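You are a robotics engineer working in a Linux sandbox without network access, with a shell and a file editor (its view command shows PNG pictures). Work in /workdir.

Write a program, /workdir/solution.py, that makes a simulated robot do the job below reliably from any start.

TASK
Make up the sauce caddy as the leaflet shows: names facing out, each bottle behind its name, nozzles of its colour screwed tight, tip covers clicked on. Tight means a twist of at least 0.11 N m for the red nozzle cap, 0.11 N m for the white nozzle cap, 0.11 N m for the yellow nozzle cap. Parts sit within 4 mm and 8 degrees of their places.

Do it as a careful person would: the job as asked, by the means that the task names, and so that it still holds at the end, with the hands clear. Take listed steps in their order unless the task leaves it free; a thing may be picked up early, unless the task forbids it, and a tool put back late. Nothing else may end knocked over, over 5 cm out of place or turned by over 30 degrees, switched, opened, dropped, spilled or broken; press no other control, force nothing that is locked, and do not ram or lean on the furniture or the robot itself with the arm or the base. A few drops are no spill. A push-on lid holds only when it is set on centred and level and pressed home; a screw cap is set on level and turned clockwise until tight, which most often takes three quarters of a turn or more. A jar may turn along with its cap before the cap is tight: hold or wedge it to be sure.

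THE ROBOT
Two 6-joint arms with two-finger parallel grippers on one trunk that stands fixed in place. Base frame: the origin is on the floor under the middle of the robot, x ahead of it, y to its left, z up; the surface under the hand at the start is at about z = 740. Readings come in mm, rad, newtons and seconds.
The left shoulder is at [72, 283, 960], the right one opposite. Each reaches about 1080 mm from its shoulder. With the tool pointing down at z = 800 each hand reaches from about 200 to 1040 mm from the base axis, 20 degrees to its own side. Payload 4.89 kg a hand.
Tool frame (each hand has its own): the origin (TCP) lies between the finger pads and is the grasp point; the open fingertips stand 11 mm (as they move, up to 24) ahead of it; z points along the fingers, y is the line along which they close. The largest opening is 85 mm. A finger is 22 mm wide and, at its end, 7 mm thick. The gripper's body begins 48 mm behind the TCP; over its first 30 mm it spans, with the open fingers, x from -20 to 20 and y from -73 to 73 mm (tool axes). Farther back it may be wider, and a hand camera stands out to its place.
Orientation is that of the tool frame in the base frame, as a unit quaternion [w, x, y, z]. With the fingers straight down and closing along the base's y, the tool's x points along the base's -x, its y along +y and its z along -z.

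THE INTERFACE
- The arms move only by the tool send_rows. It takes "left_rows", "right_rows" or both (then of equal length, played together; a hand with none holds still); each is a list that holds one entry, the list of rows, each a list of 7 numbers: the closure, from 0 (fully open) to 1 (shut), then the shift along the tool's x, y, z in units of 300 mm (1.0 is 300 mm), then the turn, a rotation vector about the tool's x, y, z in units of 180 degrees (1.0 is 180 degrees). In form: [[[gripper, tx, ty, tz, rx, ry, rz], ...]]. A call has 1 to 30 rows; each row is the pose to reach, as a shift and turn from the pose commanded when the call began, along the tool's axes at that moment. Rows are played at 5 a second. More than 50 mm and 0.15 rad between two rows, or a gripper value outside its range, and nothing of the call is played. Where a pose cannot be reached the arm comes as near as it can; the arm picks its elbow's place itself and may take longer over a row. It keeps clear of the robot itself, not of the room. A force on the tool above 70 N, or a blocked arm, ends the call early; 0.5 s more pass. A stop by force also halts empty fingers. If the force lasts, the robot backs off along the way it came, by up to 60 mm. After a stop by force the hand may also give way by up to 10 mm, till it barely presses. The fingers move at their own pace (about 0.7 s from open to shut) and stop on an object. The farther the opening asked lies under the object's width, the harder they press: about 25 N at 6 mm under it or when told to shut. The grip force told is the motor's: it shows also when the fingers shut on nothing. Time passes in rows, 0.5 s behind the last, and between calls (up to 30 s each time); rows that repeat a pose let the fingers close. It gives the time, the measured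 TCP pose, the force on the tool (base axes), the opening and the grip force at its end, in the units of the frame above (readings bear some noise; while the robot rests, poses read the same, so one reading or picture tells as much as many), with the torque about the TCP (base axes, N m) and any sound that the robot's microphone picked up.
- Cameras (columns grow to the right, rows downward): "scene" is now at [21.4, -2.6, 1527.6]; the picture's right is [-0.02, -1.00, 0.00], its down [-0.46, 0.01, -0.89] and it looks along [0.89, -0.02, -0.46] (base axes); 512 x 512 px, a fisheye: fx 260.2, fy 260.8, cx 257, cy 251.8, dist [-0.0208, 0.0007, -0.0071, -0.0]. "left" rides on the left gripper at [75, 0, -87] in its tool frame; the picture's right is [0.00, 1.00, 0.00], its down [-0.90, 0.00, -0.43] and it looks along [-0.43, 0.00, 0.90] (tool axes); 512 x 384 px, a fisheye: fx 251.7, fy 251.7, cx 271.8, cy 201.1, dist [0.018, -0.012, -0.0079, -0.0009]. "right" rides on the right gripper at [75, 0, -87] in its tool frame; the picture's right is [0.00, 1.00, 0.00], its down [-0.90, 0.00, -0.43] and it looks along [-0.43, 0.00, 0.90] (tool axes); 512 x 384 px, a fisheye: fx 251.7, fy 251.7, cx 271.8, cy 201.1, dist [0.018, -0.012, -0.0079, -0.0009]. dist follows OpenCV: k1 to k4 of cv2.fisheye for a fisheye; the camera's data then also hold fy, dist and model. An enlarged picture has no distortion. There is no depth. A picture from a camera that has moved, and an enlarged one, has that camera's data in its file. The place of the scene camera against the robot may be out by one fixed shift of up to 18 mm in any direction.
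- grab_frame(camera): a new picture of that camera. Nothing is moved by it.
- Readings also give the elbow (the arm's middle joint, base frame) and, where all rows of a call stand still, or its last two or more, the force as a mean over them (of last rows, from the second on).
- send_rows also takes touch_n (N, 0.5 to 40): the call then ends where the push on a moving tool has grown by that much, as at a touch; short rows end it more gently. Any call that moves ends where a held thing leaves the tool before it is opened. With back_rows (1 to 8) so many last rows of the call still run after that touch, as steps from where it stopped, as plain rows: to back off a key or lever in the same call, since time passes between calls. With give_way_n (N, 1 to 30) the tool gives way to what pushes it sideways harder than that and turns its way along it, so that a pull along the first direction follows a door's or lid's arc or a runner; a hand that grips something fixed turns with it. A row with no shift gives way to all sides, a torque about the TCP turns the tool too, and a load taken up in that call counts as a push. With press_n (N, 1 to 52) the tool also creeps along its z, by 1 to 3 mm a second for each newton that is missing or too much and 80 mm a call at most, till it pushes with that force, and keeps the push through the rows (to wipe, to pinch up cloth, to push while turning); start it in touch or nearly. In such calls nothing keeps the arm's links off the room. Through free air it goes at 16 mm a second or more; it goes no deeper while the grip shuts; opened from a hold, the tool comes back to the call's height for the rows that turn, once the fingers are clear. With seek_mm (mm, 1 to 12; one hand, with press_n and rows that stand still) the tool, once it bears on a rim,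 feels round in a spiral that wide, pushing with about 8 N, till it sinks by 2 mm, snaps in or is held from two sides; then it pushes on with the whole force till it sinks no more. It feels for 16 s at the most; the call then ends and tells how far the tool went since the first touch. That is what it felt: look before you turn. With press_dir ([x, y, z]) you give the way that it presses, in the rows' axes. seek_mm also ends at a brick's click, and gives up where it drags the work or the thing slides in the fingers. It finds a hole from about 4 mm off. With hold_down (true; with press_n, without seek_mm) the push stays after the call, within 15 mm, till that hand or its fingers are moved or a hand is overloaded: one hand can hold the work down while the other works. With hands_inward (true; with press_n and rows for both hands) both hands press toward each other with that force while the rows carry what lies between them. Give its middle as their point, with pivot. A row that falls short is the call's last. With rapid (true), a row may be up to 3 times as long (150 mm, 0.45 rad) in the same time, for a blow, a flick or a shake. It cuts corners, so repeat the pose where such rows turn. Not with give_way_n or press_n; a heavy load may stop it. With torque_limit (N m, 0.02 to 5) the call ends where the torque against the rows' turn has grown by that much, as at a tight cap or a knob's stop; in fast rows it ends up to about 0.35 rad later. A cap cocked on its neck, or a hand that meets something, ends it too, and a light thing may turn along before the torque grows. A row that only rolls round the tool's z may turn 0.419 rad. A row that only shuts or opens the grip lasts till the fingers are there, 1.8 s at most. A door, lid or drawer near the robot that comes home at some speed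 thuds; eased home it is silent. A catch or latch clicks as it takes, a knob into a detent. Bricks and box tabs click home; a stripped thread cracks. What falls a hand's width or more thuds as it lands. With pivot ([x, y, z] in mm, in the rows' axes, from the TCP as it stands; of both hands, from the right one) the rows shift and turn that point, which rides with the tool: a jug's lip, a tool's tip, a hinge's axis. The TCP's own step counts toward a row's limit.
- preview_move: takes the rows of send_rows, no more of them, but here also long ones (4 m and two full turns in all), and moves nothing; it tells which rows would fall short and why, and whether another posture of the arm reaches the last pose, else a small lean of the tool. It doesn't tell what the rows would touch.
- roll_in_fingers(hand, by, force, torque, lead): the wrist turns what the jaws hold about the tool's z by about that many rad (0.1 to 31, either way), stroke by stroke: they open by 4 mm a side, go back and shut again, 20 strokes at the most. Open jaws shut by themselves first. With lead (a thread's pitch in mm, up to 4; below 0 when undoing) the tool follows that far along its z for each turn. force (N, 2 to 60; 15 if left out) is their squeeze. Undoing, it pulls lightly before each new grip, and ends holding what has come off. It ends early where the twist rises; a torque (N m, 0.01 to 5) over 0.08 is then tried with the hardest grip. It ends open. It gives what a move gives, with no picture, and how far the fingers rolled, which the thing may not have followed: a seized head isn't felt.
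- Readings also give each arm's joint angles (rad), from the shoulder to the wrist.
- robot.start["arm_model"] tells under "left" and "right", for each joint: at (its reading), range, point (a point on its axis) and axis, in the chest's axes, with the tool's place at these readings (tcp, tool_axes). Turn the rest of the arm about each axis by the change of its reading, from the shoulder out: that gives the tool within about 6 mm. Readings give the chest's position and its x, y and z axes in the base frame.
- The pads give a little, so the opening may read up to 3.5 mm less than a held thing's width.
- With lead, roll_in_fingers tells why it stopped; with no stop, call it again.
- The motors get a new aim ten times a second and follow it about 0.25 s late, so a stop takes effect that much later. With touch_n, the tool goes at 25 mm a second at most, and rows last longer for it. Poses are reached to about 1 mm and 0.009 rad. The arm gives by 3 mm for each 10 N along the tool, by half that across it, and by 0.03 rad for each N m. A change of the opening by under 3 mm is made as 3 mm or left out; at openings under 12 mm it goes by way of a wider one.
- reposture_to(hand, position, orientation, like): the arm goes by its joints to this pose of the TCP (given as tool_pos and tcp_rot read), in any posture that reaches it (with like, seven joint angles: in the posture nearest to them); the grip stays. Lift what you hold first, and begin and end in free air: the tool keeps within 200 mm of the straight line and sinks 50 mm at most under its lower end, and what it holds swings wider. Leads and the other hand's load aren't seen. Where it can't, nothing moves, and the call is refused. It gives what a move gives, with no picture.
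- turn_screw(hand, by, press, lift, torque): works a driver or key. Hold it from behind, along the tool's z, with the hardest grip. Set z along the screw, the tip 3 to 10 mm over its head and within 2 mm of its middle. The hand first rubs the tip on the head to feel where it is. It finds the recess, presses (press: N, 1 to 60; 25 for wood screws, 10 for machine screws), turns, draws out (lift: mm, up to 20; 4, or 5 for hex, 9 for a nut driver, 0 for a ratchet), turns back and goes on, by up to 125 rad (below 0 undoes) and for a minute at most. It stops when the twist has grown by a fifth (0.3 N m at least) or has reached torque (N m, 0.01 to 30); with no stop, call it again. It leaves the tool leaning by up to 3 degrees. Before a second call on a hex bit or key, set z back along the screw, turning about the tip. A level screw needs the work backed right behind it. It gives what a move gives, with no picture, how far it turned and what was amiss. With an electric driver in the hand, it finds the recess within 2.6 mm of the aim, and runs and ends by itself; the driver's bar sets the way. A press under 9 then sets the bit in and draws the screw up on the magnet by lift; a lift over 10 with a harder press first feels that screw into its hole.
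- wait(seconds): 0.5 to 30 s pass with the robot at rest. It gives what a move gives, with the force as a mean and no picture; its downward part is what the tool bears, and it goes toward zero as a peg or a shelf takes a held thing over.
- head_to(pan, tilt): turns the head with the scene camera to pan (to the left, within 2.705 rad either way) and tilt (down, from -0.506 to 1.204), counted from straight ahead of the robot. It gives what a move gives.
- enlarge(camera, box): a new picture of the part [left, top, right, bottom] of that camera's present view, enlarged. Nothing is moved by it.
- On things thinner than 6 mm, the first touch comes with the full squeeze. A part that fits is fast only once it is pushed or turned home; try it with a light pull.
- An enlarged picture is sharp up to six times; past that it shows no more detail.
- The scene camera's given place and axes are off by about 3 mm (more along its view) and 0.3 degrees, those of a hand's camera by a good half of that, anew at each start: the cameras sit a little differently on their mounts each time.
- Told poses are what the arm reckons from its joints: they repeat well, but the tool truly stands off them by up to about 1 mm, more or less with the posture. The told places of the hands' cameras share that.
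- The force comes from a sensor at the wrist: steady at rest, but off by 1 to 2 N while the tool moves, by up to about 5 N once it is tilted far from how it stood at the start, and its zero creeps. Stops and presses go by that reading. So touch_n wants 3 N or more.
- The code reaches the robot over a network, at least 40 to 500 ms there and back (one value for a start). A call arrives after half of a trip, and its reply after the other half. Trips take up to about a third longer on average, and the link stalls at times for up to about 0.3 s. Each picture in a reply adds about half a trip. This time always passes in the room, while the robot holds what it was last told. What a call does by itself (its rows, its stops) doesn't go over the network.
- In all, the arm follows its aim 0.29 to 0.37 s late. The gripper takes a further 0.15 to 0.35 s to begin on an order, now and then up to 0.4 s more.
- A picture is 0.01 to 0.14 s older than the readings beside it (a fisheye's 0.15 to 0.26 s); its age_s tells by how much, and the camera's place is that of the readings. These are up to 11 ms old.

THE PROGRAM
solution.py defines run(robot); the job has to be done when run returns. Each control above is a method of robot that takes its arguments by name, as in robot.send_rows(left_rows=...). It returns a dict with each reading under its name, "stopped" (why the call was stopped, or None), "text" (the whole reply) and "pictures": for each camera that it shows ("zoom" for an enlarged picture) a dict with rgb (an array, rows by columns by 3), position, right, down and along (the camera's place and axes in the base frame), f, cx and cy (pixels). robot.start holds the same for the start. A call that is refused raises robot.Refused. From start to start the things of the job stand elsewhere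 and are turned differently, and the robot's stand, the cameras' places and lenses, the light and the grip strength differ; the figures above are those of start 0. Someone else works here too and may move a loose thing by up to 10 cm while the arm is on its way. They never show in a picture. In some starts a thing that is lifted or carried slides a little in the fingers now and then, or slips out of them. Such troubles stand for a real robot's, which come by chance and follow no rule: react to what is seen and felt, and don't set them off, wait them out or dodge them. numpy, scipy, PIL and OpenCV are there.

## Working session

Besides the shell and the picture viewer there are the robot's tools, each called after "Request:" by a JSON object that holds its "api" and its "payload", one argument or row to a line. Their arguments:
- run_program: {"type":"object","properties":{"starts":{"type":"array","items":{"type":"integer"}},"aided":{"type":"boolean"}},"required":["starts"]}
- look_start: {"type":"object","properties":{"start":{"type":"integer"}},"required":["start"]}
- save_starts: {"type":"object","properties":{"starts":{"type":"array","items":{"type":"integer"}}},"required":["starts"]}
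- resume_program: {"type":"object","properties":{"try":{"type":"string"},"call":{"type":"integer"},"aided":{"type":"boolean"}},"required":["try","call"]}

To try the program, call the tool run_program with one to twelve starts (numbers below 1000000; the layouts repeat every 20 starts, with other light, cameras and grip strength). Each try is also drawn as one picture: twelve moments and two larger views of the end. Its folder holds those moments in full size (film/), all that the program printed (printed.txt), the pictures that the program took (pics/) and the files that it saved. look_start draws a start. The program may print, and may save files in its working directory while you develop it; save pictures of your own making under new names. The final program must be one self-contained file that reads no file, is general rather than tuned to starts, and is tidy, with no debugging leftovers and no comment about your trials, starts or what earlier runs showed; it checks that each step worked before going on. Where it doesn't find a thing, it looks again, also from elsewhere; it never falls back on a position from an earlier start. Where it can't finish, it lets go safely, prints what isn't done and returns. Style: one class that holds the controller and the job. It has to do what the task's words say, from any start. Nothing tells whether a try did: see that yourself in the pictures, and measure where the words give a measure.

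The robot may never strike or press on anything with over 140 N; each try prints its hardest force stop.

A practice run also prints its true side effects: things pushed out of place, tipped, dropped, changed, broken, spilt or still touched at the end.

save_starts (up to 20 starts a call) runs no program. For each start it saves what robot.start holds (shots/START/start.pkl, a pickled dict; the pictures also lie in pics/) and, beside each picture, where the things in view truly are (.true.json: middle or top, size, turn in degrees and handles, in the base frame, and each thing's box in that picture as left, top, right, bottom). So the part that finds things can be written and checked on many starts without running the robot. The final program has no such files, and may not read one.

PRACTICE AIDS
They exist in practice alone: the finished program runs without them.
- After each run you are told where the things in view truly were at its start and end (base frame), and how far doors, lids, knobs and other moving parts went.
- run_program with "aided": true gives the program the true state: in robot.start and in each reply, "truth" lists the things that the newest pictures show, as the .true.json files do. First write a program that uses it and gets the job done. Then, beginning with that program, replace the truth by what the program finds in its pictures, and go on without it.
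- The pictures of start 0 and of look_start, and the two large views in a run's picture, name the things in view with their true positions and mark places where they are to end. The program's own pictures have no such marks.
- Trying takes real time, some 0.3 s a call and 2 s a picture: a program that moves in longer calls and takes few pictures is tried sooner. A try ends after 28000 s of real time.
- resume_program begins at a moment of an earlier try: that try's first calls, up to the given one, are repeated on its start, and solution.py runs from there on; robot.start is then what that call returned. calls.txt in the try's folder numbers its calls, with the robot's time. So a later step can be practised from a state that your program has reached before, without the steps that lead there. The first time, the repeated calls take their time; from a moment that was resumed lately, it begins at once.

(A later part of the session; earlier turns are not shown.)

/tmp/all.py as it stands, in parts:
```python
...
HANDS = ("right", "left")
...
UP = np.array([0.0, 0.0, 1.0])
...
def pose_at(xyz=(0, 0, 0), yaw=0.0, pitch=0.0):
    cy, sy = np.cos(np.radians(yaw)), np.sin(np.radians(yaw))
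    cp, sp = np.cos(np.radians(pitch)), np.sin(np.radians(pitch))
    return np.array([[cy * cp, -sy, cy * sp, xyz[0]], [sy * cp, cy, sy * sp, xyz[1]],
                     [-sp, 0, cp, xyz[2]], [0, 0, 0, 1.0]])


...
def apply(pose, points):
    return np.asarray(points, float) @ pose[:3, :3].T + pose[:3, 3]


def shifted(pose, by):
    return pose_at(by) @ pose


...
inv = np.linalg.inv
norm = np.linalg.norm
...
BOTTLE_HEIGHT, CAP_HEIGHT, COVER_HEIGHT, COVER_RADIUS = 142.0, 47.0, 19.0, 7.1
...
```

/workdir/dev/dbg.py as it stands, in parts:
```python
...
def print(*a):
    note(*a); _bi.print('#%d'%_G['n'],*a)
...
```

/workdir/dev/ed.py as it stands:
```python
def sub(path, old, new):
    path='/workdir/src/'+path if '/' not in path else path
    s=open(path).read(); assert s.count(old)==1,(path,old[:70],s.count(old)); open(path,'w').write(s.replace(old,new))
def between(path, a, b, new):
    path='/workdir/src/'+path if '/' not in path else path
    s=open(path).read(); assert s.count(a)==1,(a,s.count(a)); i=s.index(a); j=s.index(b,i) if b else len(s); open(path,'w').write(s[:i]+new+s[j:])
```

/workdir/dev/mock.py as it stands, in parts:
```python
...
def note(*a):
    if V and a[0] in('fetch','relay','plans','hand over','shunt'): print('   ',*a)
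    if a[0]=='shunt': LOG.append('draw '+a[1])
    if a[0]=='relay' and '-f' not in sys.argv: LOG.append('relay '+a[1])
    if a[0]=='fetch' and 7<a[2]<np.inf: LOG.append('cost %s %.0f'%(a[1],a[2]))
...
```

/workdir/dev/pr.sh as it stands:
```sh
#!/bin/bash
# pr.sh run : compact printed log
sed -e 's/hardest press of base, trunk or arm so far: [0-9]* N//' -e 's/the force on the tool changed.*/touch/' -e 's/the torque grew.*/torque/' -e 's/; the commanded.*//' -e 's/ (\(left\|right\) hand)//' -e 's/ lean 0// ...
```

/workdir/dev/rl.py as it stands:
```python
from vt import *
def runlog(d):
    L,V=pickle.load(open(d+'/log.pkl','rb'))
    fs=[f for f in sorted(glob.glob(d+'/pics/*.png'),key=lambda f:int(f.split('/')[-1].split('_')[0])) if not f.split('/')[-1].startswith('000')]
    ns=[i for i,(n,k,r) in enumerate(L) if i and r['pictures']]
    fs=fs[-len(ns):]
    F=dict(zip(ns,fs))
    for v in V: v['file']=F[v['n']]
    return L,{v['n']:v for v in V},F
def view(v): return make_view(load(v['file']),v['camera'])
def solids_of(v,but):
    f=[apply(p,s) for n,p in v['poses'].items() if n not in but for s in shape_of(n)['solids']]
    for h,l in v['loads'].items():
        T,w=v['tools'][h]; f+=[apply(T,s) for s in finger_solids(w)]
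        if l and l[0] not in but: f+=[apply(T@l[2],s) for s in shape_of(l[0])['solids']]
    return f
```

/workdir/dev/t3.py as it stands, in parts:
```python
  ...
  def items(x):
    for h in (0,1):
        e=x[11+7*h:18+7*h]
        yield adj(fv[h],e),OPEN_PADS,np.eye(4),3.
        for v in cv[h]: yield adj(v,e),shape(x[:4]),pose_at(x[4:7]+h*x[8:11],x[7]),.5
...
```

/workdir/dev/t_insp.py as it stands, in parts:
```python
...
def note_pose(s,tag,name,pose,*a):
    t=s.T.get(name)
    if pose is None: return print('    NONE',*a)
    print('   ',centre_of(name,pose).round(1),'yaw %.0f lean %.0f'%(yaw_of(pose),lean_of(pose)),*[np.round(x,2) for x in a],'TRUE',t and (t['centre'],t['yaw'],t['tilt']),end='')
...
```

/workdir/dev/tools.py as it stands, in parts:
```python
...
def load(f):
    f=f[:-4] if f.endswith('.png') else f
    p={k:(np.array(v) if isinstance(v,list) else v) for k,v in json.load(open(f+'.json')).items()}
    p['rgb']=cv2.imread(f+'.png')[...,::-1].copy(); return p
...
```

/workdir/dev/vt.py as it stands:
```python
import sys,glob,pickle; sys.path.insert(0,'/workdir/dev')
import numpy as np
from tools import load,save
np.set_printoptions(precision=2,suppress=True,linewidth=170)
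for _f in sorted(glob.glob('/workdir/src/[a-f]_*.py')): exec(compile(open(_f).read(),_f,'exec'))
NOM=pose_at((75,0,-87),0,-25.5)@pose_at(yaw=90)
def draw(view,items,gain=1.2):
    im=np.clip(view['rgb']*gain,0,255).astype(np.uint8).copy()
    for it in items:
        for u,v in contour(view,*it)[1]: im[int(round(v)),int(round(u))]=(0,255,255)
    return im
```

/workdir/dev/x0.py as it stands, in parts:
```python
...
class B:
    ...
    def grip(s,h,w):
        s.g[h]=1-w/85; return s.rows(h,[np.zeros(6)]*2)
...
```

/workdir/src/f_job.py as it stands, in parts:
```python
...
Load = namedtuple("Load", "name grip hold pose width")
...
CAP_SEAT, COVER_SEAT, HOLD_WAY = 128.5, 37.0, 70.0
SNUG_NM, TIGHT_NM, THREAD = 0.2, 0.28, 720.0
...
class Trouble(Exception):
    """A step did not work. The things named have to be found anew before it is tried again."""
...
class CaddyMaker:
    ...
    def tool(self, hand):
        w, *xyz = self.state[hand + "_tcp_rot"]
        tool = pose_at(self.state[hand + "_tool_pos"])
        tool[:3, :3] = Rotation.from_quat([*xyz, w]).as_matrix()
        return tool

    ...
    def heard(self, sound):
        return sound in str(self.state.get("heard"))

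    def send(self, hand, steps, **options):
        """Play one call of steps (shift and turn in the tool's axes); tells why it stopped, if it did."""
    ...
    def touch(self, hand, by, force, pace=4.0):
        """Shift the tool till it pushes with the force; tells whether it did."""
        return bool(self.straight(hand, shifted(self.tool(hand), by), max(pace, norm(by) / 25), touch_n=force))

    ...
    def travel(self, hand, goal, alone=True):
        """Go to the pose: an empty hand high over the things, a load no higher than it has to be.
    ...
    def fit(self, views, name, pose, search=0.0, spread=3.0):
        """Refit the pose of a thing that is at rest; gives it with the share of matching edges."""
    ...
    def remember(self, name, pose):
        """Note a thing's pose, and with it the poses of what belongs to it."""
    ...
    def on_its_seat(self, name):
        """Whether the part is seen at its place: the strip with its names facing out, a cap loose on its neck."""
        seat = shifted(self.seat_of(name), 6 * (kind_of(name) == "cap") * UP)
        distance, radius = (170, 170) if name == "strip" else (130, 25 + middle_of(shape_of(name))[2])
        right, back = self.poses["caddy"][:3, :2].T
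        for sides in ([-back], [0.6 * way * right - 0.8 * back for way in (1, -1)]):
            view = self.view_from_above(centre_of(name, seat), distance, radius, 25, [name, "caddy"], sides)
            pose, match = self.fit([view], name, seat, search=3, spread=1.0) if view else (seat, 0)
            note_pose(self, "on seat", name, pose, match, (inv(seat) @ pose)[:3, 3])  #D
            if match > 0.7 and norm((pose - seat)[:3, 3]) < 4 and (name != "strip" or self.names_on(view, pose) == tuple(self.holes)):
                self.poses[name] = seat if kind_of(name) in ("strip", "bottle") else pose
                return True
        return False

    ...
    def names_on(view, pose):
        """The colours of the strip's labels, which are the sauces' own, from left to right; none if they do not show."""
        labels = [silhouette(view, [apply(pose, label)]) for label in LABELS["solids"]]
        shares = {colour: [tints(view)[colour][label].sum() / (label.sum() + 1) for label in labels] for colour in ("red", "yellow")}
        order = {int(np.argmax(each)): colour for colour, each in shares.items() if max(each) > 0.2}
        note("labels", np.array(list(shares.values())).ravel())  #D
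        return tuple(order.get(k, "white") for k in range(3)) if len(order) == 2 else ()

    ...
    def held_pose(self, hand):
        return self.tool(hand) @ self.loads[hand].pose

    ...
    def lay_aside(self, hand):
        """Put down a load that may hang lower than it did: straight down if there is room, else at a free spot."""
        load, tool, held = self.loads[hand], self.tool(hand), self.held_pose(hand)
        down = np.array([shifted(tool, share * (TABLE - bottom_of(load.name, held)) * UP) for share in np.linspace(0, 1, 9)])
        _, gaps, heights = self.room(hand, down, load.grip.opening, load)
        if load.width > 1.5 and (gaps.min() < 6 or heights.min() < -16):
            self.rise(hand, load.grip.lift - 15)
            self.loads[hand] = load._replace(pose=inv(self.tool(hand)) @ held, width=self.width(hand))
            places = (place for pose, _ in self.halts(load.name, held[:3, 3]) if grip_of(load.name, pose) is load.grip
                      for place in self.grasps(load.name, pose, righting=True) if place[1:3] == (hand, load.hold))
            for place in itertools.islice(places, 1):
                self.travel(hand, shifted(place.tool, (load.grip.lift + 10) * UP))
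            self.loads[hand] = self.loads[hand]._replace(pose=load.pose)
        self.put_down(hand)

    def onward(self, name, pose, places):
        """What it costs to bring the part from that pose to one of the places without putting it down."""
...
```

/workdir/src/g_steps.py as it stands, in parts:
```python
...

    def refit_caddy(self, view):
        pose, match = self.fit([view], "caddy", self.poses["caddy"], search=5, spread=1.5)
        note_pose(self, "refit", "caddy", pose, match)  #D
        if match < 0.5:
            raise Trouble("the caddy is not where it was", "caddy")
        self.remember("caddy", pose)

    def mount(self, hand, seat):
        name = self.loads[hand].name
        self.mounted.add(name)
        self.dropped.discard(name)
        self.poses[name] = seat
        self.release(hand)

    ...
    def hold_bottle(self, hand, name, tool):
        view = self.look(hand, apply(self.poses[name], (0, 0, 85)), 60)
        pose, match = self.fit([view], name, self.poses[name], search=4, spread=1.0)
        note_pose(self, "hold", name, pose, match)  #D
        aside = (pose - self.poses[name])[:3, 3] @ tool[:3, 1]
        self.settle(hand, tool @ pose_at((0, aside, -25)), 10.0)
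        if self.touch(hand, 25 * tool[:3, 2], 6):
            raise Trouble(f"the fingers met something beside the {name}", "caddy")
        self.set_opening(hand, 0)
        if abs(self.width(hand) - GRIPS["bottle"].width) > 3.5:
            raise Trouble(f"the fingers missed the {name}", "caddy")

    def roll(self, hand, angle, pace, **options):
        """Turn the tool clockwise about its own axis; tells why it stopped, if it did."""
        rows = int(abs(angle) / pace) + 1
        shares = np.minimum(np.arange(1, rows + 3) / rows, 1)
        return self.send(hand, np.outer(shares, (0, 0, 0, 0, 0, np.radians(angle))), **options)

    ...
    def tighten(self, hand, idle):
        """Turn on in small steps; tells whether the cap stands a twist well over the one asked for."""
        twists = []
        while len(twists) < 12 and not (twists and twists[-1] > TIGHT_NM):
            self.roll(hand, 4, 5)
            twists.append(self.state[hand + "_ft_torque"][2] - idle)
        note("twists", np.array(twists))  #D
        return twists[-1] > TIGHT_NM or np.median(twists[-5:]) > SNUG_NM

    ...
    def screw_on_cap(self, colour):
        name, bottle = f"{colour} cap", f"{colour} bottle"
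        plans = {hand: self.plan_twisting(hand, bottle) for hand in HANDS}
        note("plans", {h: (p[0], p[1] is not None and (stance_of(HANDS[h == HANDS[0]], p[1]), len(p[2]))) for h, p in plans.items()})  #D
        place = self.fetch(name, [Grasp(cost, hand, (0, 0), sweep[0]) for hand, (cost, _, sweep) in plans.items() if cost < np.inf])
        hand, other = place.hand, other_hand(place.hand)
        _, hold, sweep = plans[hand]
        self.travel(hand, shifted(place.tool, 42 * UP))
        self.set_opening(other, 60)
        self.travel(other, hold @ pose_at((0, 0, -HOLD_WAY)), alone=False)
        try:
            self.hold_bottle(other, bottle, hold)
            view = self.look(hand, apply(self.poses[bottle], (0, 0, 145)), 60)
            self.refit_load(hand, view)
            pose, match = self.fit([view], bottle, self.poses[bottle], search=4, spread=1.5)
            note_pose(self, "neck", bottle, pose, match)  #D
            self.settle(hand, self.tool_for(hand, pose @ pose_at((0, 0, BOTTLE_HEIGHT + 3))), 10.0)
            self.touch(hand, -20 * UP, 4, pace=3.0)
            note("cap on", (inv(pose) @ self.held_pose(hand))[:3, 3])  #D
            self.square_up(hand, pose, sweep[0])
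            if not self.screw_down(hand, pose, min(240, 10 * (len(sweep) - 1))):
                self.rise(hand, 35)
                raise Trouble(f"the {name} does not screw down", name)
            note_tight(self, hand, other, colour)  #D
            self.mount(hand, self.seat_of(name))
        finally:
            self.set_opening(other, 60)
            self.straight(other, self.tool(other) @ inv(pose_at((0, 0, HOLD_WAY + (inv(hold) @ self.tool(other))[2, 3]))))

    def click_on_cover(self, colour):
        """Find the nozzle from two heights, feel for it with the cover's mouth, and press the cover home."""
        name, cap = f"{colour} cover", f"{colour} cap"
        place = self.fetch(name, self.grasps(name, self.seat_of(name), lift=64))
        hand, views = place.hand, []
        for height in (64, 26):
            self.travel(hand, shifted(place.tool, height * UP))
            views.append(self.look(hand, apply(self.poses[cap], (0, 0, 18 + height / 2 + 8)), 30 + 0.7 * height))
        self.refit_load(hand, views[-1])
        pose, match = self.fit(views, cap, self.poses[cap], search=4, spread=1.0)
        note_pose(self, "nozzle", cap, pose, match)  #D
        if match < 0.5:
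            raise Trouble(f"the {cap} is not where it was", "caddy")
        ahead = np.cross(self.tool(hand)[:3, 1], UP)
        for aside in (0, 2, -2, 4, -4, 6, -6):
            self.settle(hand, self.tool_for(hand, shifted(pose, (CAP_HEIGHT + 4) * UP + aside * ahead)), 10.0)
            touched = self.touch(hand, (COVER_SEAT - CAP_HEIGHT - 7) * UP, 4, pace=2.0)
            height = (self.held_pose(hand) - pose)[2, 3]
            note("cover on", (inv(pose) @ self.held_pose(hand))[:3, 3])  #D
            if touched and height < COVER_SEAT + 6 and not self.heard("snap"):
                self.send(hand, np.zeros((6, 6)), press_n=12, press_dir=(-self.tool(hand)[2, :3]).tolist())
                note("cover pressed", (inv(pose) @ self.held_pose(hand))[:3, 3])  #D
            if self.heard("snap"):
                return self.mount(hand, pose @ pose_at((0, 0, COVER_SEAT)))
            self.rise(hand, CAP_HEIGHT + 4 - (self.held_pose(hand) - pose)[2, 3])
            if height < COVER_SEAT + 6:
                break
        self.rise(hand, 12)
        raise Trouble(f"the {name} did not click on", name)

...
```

```bash
cd /workdir; cat > /tmp/w.py <<'E'
import sys; sys.path.insert(0,'/workdir/dev')
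from rl import *
L,V=pickle.load(open('/workdir/runs/019_start23/log.pkl','rb'))
for i in list(range(407,414))+list(range(439,443)):
    n,k,r=L[i]; print(i,n,{a:b for a,b in k.items() if 'rows' not in a},r.get('time_s'),r.get('right_tool_pos'),r.get('right_contact_force'),r.get('right_ft_torque'),r.get('right_grip_width'),r.get('heard'),[ (t['name'],t['centre'],t['tilt']) for t in r.get('truth') or [] if 'yellow' in t['name']])
print(L[410][2]['text'])
E
python /tmp/w.py
```

```text
407 send_rows {} 865.6 [609.2, -79.6, 943.8] [-0.2, 0.4, 0.1] [-0.11, 0.0, -0.08] 14.0 None [('yellow sauce bottle', [628.0, -75.0, 820.0], 0), ('yellow nozzle cap', [628.0, -75.0, 901.0], 0), ('yellow tip cover', [627.0, -75.0, 938.0], 8)]
408 send_rows {} 866.7 [608.3, -80.9, 942.6] [0.0, 0.1, 0.2] [-0.09, 0.02, -0.04] 14.0 None [('yellow sauce bottle', [628.0, -75.0, 820.0], 0), ('yellow nozzle cap', [628.0, -75.0, 901.0], 0), ('yellow tip cover', [626.0, -76.0, 937.0], 8)]
409 send_rows {'touch_n': 4} 869.4 [608.5, -80.5, 931.5] [0.3, 0.3, 3.0] [-0.09, 0.02, -0.05] 14.0 None [('yellow sauce bottle', [627.0, -75.0, 820.0], 0), ('yellow nozzle cap', [627.0, -75.0, 901.0], 0), ('yellow tip cover', [626.0, -75.0, 925.0], 8)]
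410 send_rows {'press_n': 12, 'press_dir': [0.8718646782103895, 0.002442197978180363, 0.489740766690021]} 871.3 [608.6, -80.3, 928.8] [0.8, 0.9, 12.4] [-0.04, -0.21, -0.08] 14.0 None [('yellow sauce bottle', [628.0, -75.0, 820.0], 0), ('yellow nozzle cap', [627.0, -75.0, 901.0], 0), ('yellow tip cover', [626.0, -75.0, 923.0], 9)]
411 send_rows {} 872.9 [608.5, -80.4, 938.5] [-0.2, 0.1, -0.2] [-0.08, -0.03, -0.05] 14.0 None [('yellow sauce bottle', [628.0, -75.0, 820.0], 0), ('yellow nozzle cap', [628.0, -75.0, 901.0], 0), ('yellow tip cover', [626.0, -75.0, 933.0], 8)]
412 send_rows {} 874.4 [608.8, -80.5, 950.6] [-0.1, 0.5, 0.0] [-0.12, 0.0, -0.12] 14.0 None [('yellow sauce bottle', [628.0, -75.0, 820.0], 0), ('yellow nozzle cap', [628.0, -75.0, 901.0], 0), ('yellow tip cover', [626.0, -75.0, 945.0], 8)]
413 send_rows {} 876.1 [608.7, -80.5, 970.8] [0.0, 0.5, -0.2] [-0.11, -0.01, -0.09] 14.0 None [('yellow sauce bottle', [628.0, -75.0, 820.0], 0), ('yellow nozzle cap', [628.0, -75.0, 901.0], 0), ('yellow tip cover', [626.0, -75.0, 965.0], 8)]
439 send_rows {} 928.5 [609.0, -79.5, 943.4] [-0.1, 0.1, 0.3] [-0.09, 0.04, -0.05] 14.0 None [('yellow sauce bottle', [628.0, -75.0, 820.0], 0), ('yellow nozzle cap', [628.0, -75.0, 901.0], 0), ('yellow tip cover', [628.0, -74.0, 937.0], 1)]
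440 send_rows {'touch_n': 4} 931.3 [608.5, -79.8, 931.3] [-0.2, -0.2, 0.9] [-0.08, -0.03, -0.06] 14.0 None [('yellow sauce bottle', [628.0, -75.0, 820.0], 0), ('yellow nozzle cap', [628.0, -75.0, 901.0], 0), ('yellow tip cover', [628.0, -74.0, 925.0], 1)]
441 send_rows {'press_n': 12, 'press_dir': [0.8609492805859694, 0.0028434625855713325, 0.5086828589396604]} 933.2 [608.3, -80.1, 929.8] [0.2, -0.6, 12.5] [-0.04, -0.23, -0.04] 14.0 snap [('yellow sauce bottle', [628.0, -75.0, 820.0], 0), ('yellow nozzle cap', [628.0, -75.0, 901.0], 0), ('yellow tip cover', [628.0, -75.0, 924.0], 0)]
442 send_rows {} 935.1 [608.3, -80.1, 929.9] [0.2, 0.1, 0.0] [-0.09, 0.02, -0.04] 34.0 None [('yellow sauce bottle', [628.0, -75.0, 820.0], 0), ('yellow nozzle cap', [628.0, -75.0, 901.0], 0), ('yellow tip cover', [628.0, -75.0, 924.0], 0)]
time_s: 871.3
left_tool_pos: [452.4, 651.0, 1121.8]
left_tcp_rot: [-0.002, 0.001, 1.0, 0.003]
left_contact_force: [0.3, -0.5, 0.2]
left_mean force: [0.18, -0.27, 0.21]
left_ft_torque: [0.03, 0.05, 0.01]
left_grip_width: 34.0
left_grip_force: 0.0
left_joint angles: [-0.827, -0.133, 0.0, 1.747, 1.616, 1.576, -0.829]
left_elbow: [27.0, 374.0, 1381.1]
right_tool_pos: [608.6, -80.3, 928.8]
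right_tcp_rot: [0.506, -0.12, 0.851, 0.073]
right_contact_force: [0.8, 0.9, 12.4]
right_mean force: [0.7, 0.6, 9.14]
right_ft_torque: [-0.04, -0.21, -0.08]
right_grip_width: 14.0
right_grip_force: 41.7
right_joint angles: [0.377, 0.564, 0.0, 2.19, 3.826, 1.653, 0.047]
right_elbow: [268.9, -330.0, 1319.0]
right joints allow a turn about the tool's z of: [2.967, -2.967]
chest position: [-0.1, 0.1, 959.9]
chest axes: [[1.0, 0.0, 0.0002], [0.0, 1.0, 0.0], [-0.0002, 0.0, 1.0]]
head pan, tilt: [0.0, 0.822]
```

```bash
cd /workdir; grep -h "twists" runs/01[89]*/notes.txt | sed 's/#[0-9]* twists//' | awk '{printf "%s ", $0} NR%6==0{print ""}'; echo; grep -h "heard" runs/01[89]*/notes.txt | grep -o "heard: .*" | sort | uniq -c; grep -h "clips\|on seat" runs/019*/notes.txt | cut -c1-150; p(){ bash dev/pr.sh $1 | awk -v a=$2 -v b=$3 '{n=substr($1,2)+0} n>=a && n<=b' | cut -c1-190; }; p 019_start25 108 140;  p 019_start22 322 342
```

```text
 [0.18 0.2  0.47]  [0.2  0.57]  [0.21 0.35]  [0.4]  [0.18 0.48]  [0.19 0.53] 
 [0.57]  [0.18 0.29]  [0.73]  [0.19 0.39]  [0.11 0.18 0.46]  [0.32] 
 [0.12 0.62]  [0.34]  [0.21 0.71]  [0.36]  [0.38]  [0.3] 
 [0.87]  [0.33]  [0.21 0.21 0.22 0.62]  [0.4]  [0.21 0.22 0.15 0.59]  [0.2  0.49] 
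 [0.21 0.49]  [0.31]  [0.12 0.66]  [0.34]  [0.2  0.16 0.2  0.22 0.47]  [0.46] 
 [0.59]  [0.5]  [0.19 0.52]  [0.19 0.35]  [0.18 0.45]  [0.43] 
 [0.39]  [0.63]  [0.21 0.24 0.72]  [0.21 0.23 0.55]  [0.26 0.23 0.54]  [0.38] 
 [0.3]  [0.46]  [0.2  0.36]  [0.82]  [0.56]  [0.69] 
 [0.62]  [0.21 0.36]  [0.2  0.33]  [0.46]  [0.18 0.34]  [0.32] 
 [0.29]  [0.21 0.72]  [0.21 0.65]  [0.57]  [0.21 0.21 0.37]  [0.44] 
 [0.22 0.46]  [0.79]  [0.52]  [0.58]  [0.19 0.5 ]  [0.2  0.51] 

     65 heard: snap
#25 clips 91.67 [0.74]
#25 clips -88.33 [0.03]
#87 on seat strip [ 760.1 -147.6  777.3] yaw 92.4 lean 0 0.88 [-2.96 -1.85 -0.2 ] err [ 3.1 -2.6  1.3] dyaw 0.4
#21 clips 174.43 [0.63]
#21 clips -5.57 [0.06]
#70 on seat strip [625.8  83.  777.5] yaw 174.1 lean 0 0.85 [-0.37 -0.22 -0.03] err [1.8 1.  1.5] dyaw 0.1
#21 clips 4.76 [0.52]
#21 clips -175.24 [0.07]
#69 on seat strip [487.6  34.2 777.5] yaw 4.6 lean 0 0.85 [ 1.39 -1.12 -0.12] err [ 2.6 -0.8  1.5] dyaw -0.4
#21 clips -79.83 [0.43]
#21 clips 100.17 [0.03]
#68 on seat strip [585.4 -81.  777.4] yaw -79.3 lean 0 0.92 [ 0.19 -0.88 -0.11] err [-1.6 -0.   1.4] dyaw 0.7
#21 clips -93.92 [0.46]
#21 clips 86.08 [0.14]
#69 on seat strip [588.8   0.9 777.4] yaw -94.2 lean 0 0.88 [ 0.71 -1.33 -0.05] err [-1.2  0.9  1.4] dyaw -0.2
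#21 clips -87.15 [0.44]
#21 clips 92.85 [0.05]
#72 on seat strip [675.7 -60.  777.4] yaw -87.1 lean 0 0.85 [ 0.06 -1.42 -0.08] err [-2.3  0.   1.4] dyaw -0.1
#23 clips -86.76 [0.46]
#23 clips 93.24 [0.15]
#69 on seat strip [768.2 -92.9 777.4] yaw -86.5 lean 0 0.82 [-0.53 -1.83 -0.14] err [-2.8  1.1  1.4] dyaw 0.5
#21 clips 7.30 [0.6]
#21 clips -172.70 [0.06]
#69 on seat strip [783.4  49.6 777.4] yaw 7.2 lean 0 0.87 [ 0.8  -0.98 -0.05] err [ 0.4 -0.4  1.4] dyaw 0.2
#24 clips -120.96 [0.44]
#24 clips 59.04 [0.12]
#68 on seat strip [626.6  37.8 777.5] yaw -120.7 lean 0 0.85 [-0.75 -0.81 -0.07] err [-0.4  0.8  1.5] dyaw 0.3
#21 clips -89.02 [0.45]
#21 clips 90.98 [0.03]
#68 on seat strip [712.2 -57.4 777.4] yaw -88.5 lean 0 0.86 [-0.33 -1.36 -0.12] err [-1.8  0.6  1.4] dyaw 0.5
#23 clips 65.40 [0.01]
#23 clips -114.60 [0.4]
#69 on seat strip [ 692.3 -110.4  777.4] yaw -114.3 lean 0 0.88 [-0.51 -1.38 -0.06] err [-1.7  1.6  1.4] dyaw -0.3
#23 clips -163.34 [0.55]
#23 clips 16.66 [0.]
#69 on seat strip [758.2 -87.1 777.4] yaw -163.3 lean 0 0.87 [-1.12 -0.46 -0.08] err [1.2 0.9 1.4] dyaw -0.3
#111 pick yellow bottle [664.8 183.5 811. ] yaw 0.0 1.00 err [-0.2  0.5  0. ]
#116    right {'touch_n': 6} [664.9, 183.4, 846.2] F [0.0, -0.5, -0.1] T [0.06, -0.02, 0.01] w 78.50
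#119    right {'touch_n': 4} [664.8, -40.1, 871.1] F [-0.3, -0.3, -2.6] T [0.05, -0.06, 0.01] w 50.00
#120    right {'touch_n': 4} [808.8, -165.4, 928.0] F [-0.3, -0.2, -2.9] T [0.08, -0.1, -0.01] w 49.20 stopped in row 13: touch
#120 Trouble: the right arm was stopped on its way.
#122    right {'touch_n': 4} [804.3, -167.9, 985.7] F [0.3, -0.2, -2.7] T [0.08, 0.0, 0.02] w 46.50 stopped in row 2: touch
#122 Trouble: the yellow bottle slipped.
#124    right {'touch_n': 4} [674.7, -125.3, 926.9] F [0.3, -0.1, -2.3] T [0.0, -0.02, 0.03] w 46.50
#125    right {'touch_n': 3.5} [674.1, -125.4, 895.4] F [0.0, -0.5, -2.9] T [0.07, -0.06, 0.01] w 46.50
#130 inspect yellow bottle [ 694.  -156.1  765.4] yaw -10.8 lean 90 0.89 [1.   0.74 0.31] TRUE [694.0, -157.0, 765.0] yaw -101.0 tilt 90 err [0.  0.9 0.4]
#130 fetch yellow bottle inf None
#130 relay yellow bottle 4.36 [ 618.94 -151.07  822.48] right (5, 0) [ 705.26 -158.2   771.61  -10.78  -29.67]
#133 pick yellow bottle [ 693.9 -156.2  767.3] yaw -10.8 lean 88 0.98 TRUE [694.0, -157.0, 765.0] yaw -101.0 tilt 90 err [-0.1  0.8  2.3]
#138    right {'touch_n': 6} [704.3, -157.9, 773.9] F [-0.3, -0.6, 1.1] T [0.08, -0.14, -0.03] w 78.00
#322 fetch red cover 0.16 ('right', (4, 0), array([ 739.41, -470.1 ,  767.85,   21.68,  -30.  ]))
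#327 pick red cover [ 732.4 -472.4  747.1] yaw 21.1 lean 90 1.00 TRUE [674.0, -494.0, 747.0] yaw 117.0 tilt 90 err [58.4 21.6  0.1]
#332    right {'touch_n': 6} [738.3, -470.4, 768.2] F [0.7, 0.0, -0.1] T [-0.03, 0.11, -0.05] w 33.80
#335 Trouble: the fingers missed the red cover.
#338 inspect red cover [ 669.3 -495.8  747.1] yaw 27.9 lean 90 1.00 [0.9  0.89 0.8  0.79] TRUE [669.0, -496.0, 747.0] yaw 118.0 tilt 90 err [0.3 0.2 0.1]
#338 fetch red cover 0.15 ('right', (4, 0), array([ 674.6 , -492.97,  767.85,   27.92,  -30.  ]))
#341 pick red cover [ 668.7 -495.4  747.1] yaw 28.1 lean 90 1.00 TRUE [669.0, -496.0, 747.0] yaw 118.0 tilt 90 err [-0.3  0.6  0.1]
```

```bash
cd /workdir; cat > /tmp/e.py <<'E'
import sys; sys.path.insert(0,'/workdir/dev')
from ed import *
f='f_job.py'; g='g_steps.py'
sub(g,'''            touched = self.touch(hand, (COVER_SEAT - CAP_HEIGHT - 7) * UP, 4, pace=2.0)
''','''            idle = self.state[hand + "_contact_force"][2]
            touched = self.touch(hand, (COVER_SEAT - CAP_HEIGHT - 7) * UP, 4, pace=2.0)
''')
sub(g,'''            if touched and height < COVER_SEAT + 6 and not self.heard("snap"):
                self.send(hand, np.zeros((6, 6)), press_n=12, press_dir=(-self.tool(hand)[2, :3]).tolist())
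                note("cover pressed", (inv(pose) @ self.held_pose(hand))[:3, 3])  #D
''','''            for force in (13, 16):
                if touched and height < COVER_SEAT + 6 and not self.heard("snap"):
                    self.send(hand, np.zeros((6, 6)), press_n=idle + force, press_dir=(-self.tool(hand)[2, :3]).tolist())
                    note("cover pressed", idle, force, (inv(pose) @ self.held_pose(hand))[:3, 3])  #D
''')
sub(g,'''        while len(twists) < 12 and not (twists and twists[-1] > TIGHT_NM):
            self.roll(hand, 4, 5)
''','''        while len(twists) < 20 and not (twists and twists[-1] > TIGHT_NM):
            self.roll(hand, 2.5, 5)
''')
sub(f,'''            for place in itertools.islice(places, 1):
                self.travel(hand, shifted(place.tool, (load.grip.lift + 10) * UP))
            self.loads[hand] = self.loads[hand]._replace(pose=load.pose)
''','''            try:
                for place in itertools.islice(places, 1):
                    self.travel(hand, shifted(place.tool, (load.grip.lift + 10) * UP))
            finally:
                self.loads[hand] = self.loads[hand]._replace(pose=load.pose)
''')
sub(f,'''            if match > 0.7 and norm((pose - seat)[:3, 3]) < 4 and (name != "strip" or self.names_on(view, pose) == tuple(self.holes)):
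''','''            there = match > 0.7 and (np.abs((inv(seat) @ pose)[:3, 3]) < (6, 4, 4)).all()
            if there and (name != "strip" or self.names_on(view, pose) == tuple(self.holes)):
''')
# one checked way to measure a thing on the caddy
between(g,'    def refit_caddy','    def mount','''    def refit(self, views, name, search, spread):
        """Measure the caddy, or a part that is mounted on it, from nearby."""
        pose, match = self.fit(views, name, self.poses[name], search, spread)
        note_pose(self, "refit", name, pose, match)  #D
        if match < 0.5:
            raise Trouble(f"the {name} is not where it was", "caddy")
        return pose

    def refit_caddy(self, view):
        self.remember("caddy", self.refit([view], "caddy", 5, 1.5))

''')
sub(g,'''        pose, match = self.fit([view], name, self.poses[name], search=4, spread=1.0)
        note_pose(self, "hold", name, pose, match)  #D
        aside = (pose - self.poses[name])[:3, 3] @ tool[:3, 1]
''','''        aside = (self.refit([view], name, 4, 1.0) - self.poses[name])[:3, 3] @ tool[:3, 1]
''')
sub(g,'''            pose, match = self.fit([view], bottle, self.poses[bottle], search=4, spread=1.5)
            note_pose(self, "neck", bottle, pose, match)  #D
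''','''            pose = self.refit([view], bottle, 4, 1.5)
''')
sub(g,'''        pose, match = self.fit(views, cap, self.poses[cap], search=4, spread=1.0)
        note_pose(self, "nozzle", cap, pose, match)  #D
        if match < 0.5:
            raise Trouble(f"the {cap} is not where it was", "caddy")
''','''        pose = self.refit(views, cap, 4, 1.0)
''')
E
python /tmp/e.py; grep -h "'torque_limit'" runs/019*/notes.txt | grep "stopped" | grep -o "T \[[^]]*\]" | awk '{printf "%s ",$4}'; echo; grep -h " hold \| neck \| nozzle " runs/019*/notes.txt | grep -o "lean [0-9]* [0-9.]*" | awk '{print $3}' | sort -n | head -8 | xargs
```

```text
0.04] -0.21] -0.22] -0.2] -0.18] -0.19] -0.15] -0.21] -0.17] -0.22] 0.01] 0.01] -0.2] -0.21] -0.22] -0.16] -0.06] -0.19] -0.22] -0.22] -0.21] -0.19] -0.22] -0.2] -0.19] -0.21] -0.19] -0.17] -0.17] -0.18] -0.23] 0.04] -0.2] -0.2] -0.2] -0.2] 
0.65 0.69 0.71 0.74 0.80 0.81 0.82 0.84
```

```bash
cd /workdir; cat > /tmp/t.py <<'E'
import sys,re; sys.path.insert(0,'/workdir/dev')
from rl import *
class R: start={}
class P(CaddyMaker):
    def __init__(s,v):
        super().__init__(R()); s.v=v; s.poses=dict(v['poses']); s.loads={h:l and Load(l[0],None,l[1],l[2],0) for h,l in v['loads'].items()}
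    def tool(s,h): return s.v['tools'][h][0]
    def width(s,h): return s.v['tools'][h][1]
offs=[(0,0),(72,0),(-72,0),(30,0),(15,0),(0,15),(0,-40),(50,50)]
res={}
for d in sorted(glob.glob('/workdir/runs/019*')):
    L,V,F=runlog(d); txt=open(d+'/notes.txt').read()
    for n,tag,name in re.findall(r'#(\d+) (refit|hold|neck) (caddy|\w+ \w+)',txt):
        v=V[int(n)]; w=view(v); row=[]
        for o in offs:
            p=P(v); C=p.poses['caddy']; M=C@pose_at((*o,0))@inv(C)
            for k in p.poses:
                if k=='caddy' or abs(apply(inv(C),p.poses[k][:3,3])[1])<45 and abs(apply(inv(C),p.poses[k][:3,3])[0])<115: p.poses[k]=M@p.poses[k]
            row.append(p.fit([w],name,p.poses[name],5,1.5)[1])
        res.setdefault((tag,[l[0].split()[-1] for l in v['loads'].values() if l][0]),[]).append(row)
print(offs)
for k,r in res.items(): print(k,len(r),'min',np.min(r,0)[0].round(2),'max',np.max(r,0)[1:],'median',np.median(r,0))
E
python /tmp/t.py
```

```text
[(0, 0), (72, 0), (-72, 0), (30, 0), (15, 0), (0, 15), (0, -40), (50, 50)]
('refit', 'strip') 36 min 0.93 max [0.85 0.88 0.63 1.   1.   0.53 0.22] median [0.96 0.59 0.75 0.51 0.95 0.95 0.38 0.14]
('refit', 'bottle') 36 min 0.88 max [1.   0.89 0.85 1.   1.   0.42 0.44] median [0.98 0.76 0.55 0.49 0.73 0.51 0.25 0.12]
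('hold', 'cap') 36 min 0.8 max [1.   1.   0.76 0.97 0.99 0.69 0.89] median [0.94 0.76 0.81 0.29 0.31 0.52 0.33 0.42]
('neck', 'cap') 36 min 0.87 max [1.   1.   0.68 0.98 0.98 0.65 0.67] median [0.98 0.92 0.67 0.26 0.45 0.38 0.26 0.06]
```

```bash
cd /workdir; cat > /tmp/w.py <<'E'
import sys; sys.path.insert(0,'/workdir/dev')
from rl import *
for d in sorted(glob.glob('/workdir/runs/01[3-9]*')):
    try: L,V=pickle.load(open(d+'/log.pkl','rb'))
    except Exception as e: continue
    last={}; touched=set(); out=[]
    for i,(n,k,r) in enumerate(L):
        for t in r.get('truth') or []:
            c=np.array(t['centre']); nm=t['name']
            near=min(norm(np.array(r[h+'_tool_pos'])-c) for h in HANDS) if 'left_tool_pos' in r else 999
            held=[h for h in HANDS if 'left_tool_pos' in r and r[h+'_grip_force']>5 and norm(np.array(r[h+'_tool_pos'])-c)<70]
            if held: touched.add(nm)
            if nm in last and nm not in touched and norm(c-last[nm][0])>15: out.append('%s #%d-%d t%.0f by %.0f'%(nm,last[nm][1],i,r.get('time_s',0),norm(c-last[nm][0])))
            last[nm]=c,i
    print(d[-11:],out)
E
python /tmp/w.py
```

```text
/013_start0 []
/013_start1 []
/013_start6 []
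/013_start8 []
/015_start0 []
/015_start1 ['yellow nozzle cap #294-295 t595 by 52']
/015_start2 []
/015_start6 []
/016_start3 ['yellow tip cover #44-45 t95 by 29']
/016_start4 ['yellow nozzle cap #49-50 t108 by 36']
/016_start5 []
/016_start7 []
/016_start8 ['yellow tip cover #47-48 t109 by 202']
/016_start9 ['yellow tip cover #45-46 t99 by 36']
017_start10 ['white tip cover #123-124 t329 by 192']
017_start11 []
/017_start3 ['yellow tip cover #44-45 t88 by 105']
/017_start4 []
/017_start5 ['yellow sauce bottle #82-83 t171 by 18']
/017_start7 []
/017_start8 ['white tip cover #45-46 t95 by 33', 'yellow tip cover #45-46 t95 by 17']
/017_start9 ['white sauce bottle #118-119 t241 by 20', 'yellow sauce bottle #120-121 t246 by 97']
/018_start0 []
/018_start1 []
018_start12 []
018_start13 []
018_start14 ['white tip cover #337-338 t823 by 72']
018_start15 []
018_start16 []
018_start17 []
018_start18 []
018_start19 []
/018_start6 []
/018_start7 []
/019_start1 []
019_start12 ['white nozzle cap #189-190 t437 by 49']
019_start16 []
019_start22 ['red tip cover #325-326 t690 by 25', 'red tip cover #326-327 t0 by 38']
019_start23 []
019_start24 []
019_start25 []
019_start28 []
019_start29 ['yellow tip cover #375-376 t801 by 66']
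019_start30 []
019_start31 ['red nozzle cap #129-130 t325 by 65']
019_start34 ['yellow nozzle cap #250-251 t596 by 69']
```

```bash
cd /workdir; cat > /tmp/e.py <<'E'
import sys; sys.path.insert(0,'/workdir/dev')
from ed import *
sub('g_steps.py','''        if match < 0.5:
            raise Trouble(f"the {name} is not where it was", "caddy")''','''        if match < (0.75 if name == "caddy" else 0.5):
            raise Trouble(f"the {name} is not where it was", "caddy")''')
E
python /tmp/e.py
cat > dev/fake.py <<'E'
# practice only: spoil the believed pose of the caddy, as if it had been moved
def _spoil(step,by):
    f=getattr(CaddyMaker,step)
    def g(s,*a):
        done=s.__dict__.setdefault('spoilt',set())
        if step not in done and int(abs(s.robot.start['left_tool_pos'][1])*10)%2:
            done.add(step); C=s.poses['caddy']; s.remember('caddy',C@pose_at(by,4)); note('SPOILT',step)
        return f(s,*a)
    setattr(CaddyMaker,step,g)
_spoil('square_strip',(30,-45,0)); _spoil('stand_bottle',(-20,50,0)); _spoil('click_on_cover',(5,25,0))
E
./mkd.sh "$(cat dev/drop.py dev/fake.py)
DROPS=['strip','red bottle','red cap','white cap','yellow cover']; SEED=1; CLOSE=0; PSTRIP=0.65"; tail -3 solution.py; python dev/mock.py 3 4
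```

```text
    setattr(CaddyMaker,step,g)
_spoil('square_strip',(30,-45,0)); _spoil('stand_bottle',(-20,50,0)); _spoil('click_on_cover',(5,25,0))
DROPS=['strip','red bottle','red cap','white cap','yellow cover']; SEED=1; CLOSE=0; PSTRIP=0.65
Traceback (most recent call last):
  File "/workdir/dev/mock.py", line 107, in <module>
    for i in [int(a) for a in sys.argv[1:] if a[0]!='-']: go(i,LAY[i] if i<20 else randlay(i))
                                                          ~~^^^^^^^^^^^^^^^^^^^^^^^^^^^^^^^^^^
  File "/workdir/dev/mock.py", line 104, in go
    m.work(); r='ok' if len(m.mounted)==10 else 'FAIL caddy %s %.0f'%(T['caddy'][:2,3],yaw_of(T['caddy']))
    ~~~~~~^^
  File "/tmp/all.py", line 1724, in work
    self.persist(self.slide_in_strip, "strip")
    ~~~~~~~~~~~~^^^^^^^^^^^^^^^^^^^^^^^^^^^^^^
  File "/tmp/all.py", line 1702, in persist
    step()
    ~~~~^^
  File "/tmp/all.py", line 1507, in slide_in_strip
    self.square_strip(hand)
    ~~~~~~~~~~~~~~~~~^^^^^^
  File "/tmp/all.py", line 1491, in square_strip
    self.refit_caddy(self.look(hand, apply(self.poses["caddy"] @ ridge, (0, 0, 30)), 190))
    ~~~~~~~~~~~~~~~~^^^^^^^^^^^^^^^^^^^^^^^^^^^^^^^^^^^^^^^^^^^^^^^^^^^^^^^^^^^^^^^^^^^^^^
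  File "/tmp/all.py", line 1478, in refit_caddy
    self.remember("caddy", self.refit([view], "caddy", 5, 1.5))
                           ~~~~~~~~~~^^^^^^^^^^^^^^^^^^^^^^^^^
  File "/tmp/all.py", line 1471, in refit
    pose, match = self.fit(views, name, self.poses[name], search, spread)
                  ~~~~~~~~^^^^^^^^^^^^^^^^^^^^^^^^^^^^^^^^^^^^^^^^^^^^^^^
TypeError: M.fit() takes 4 positional arguments but 6 were given
```

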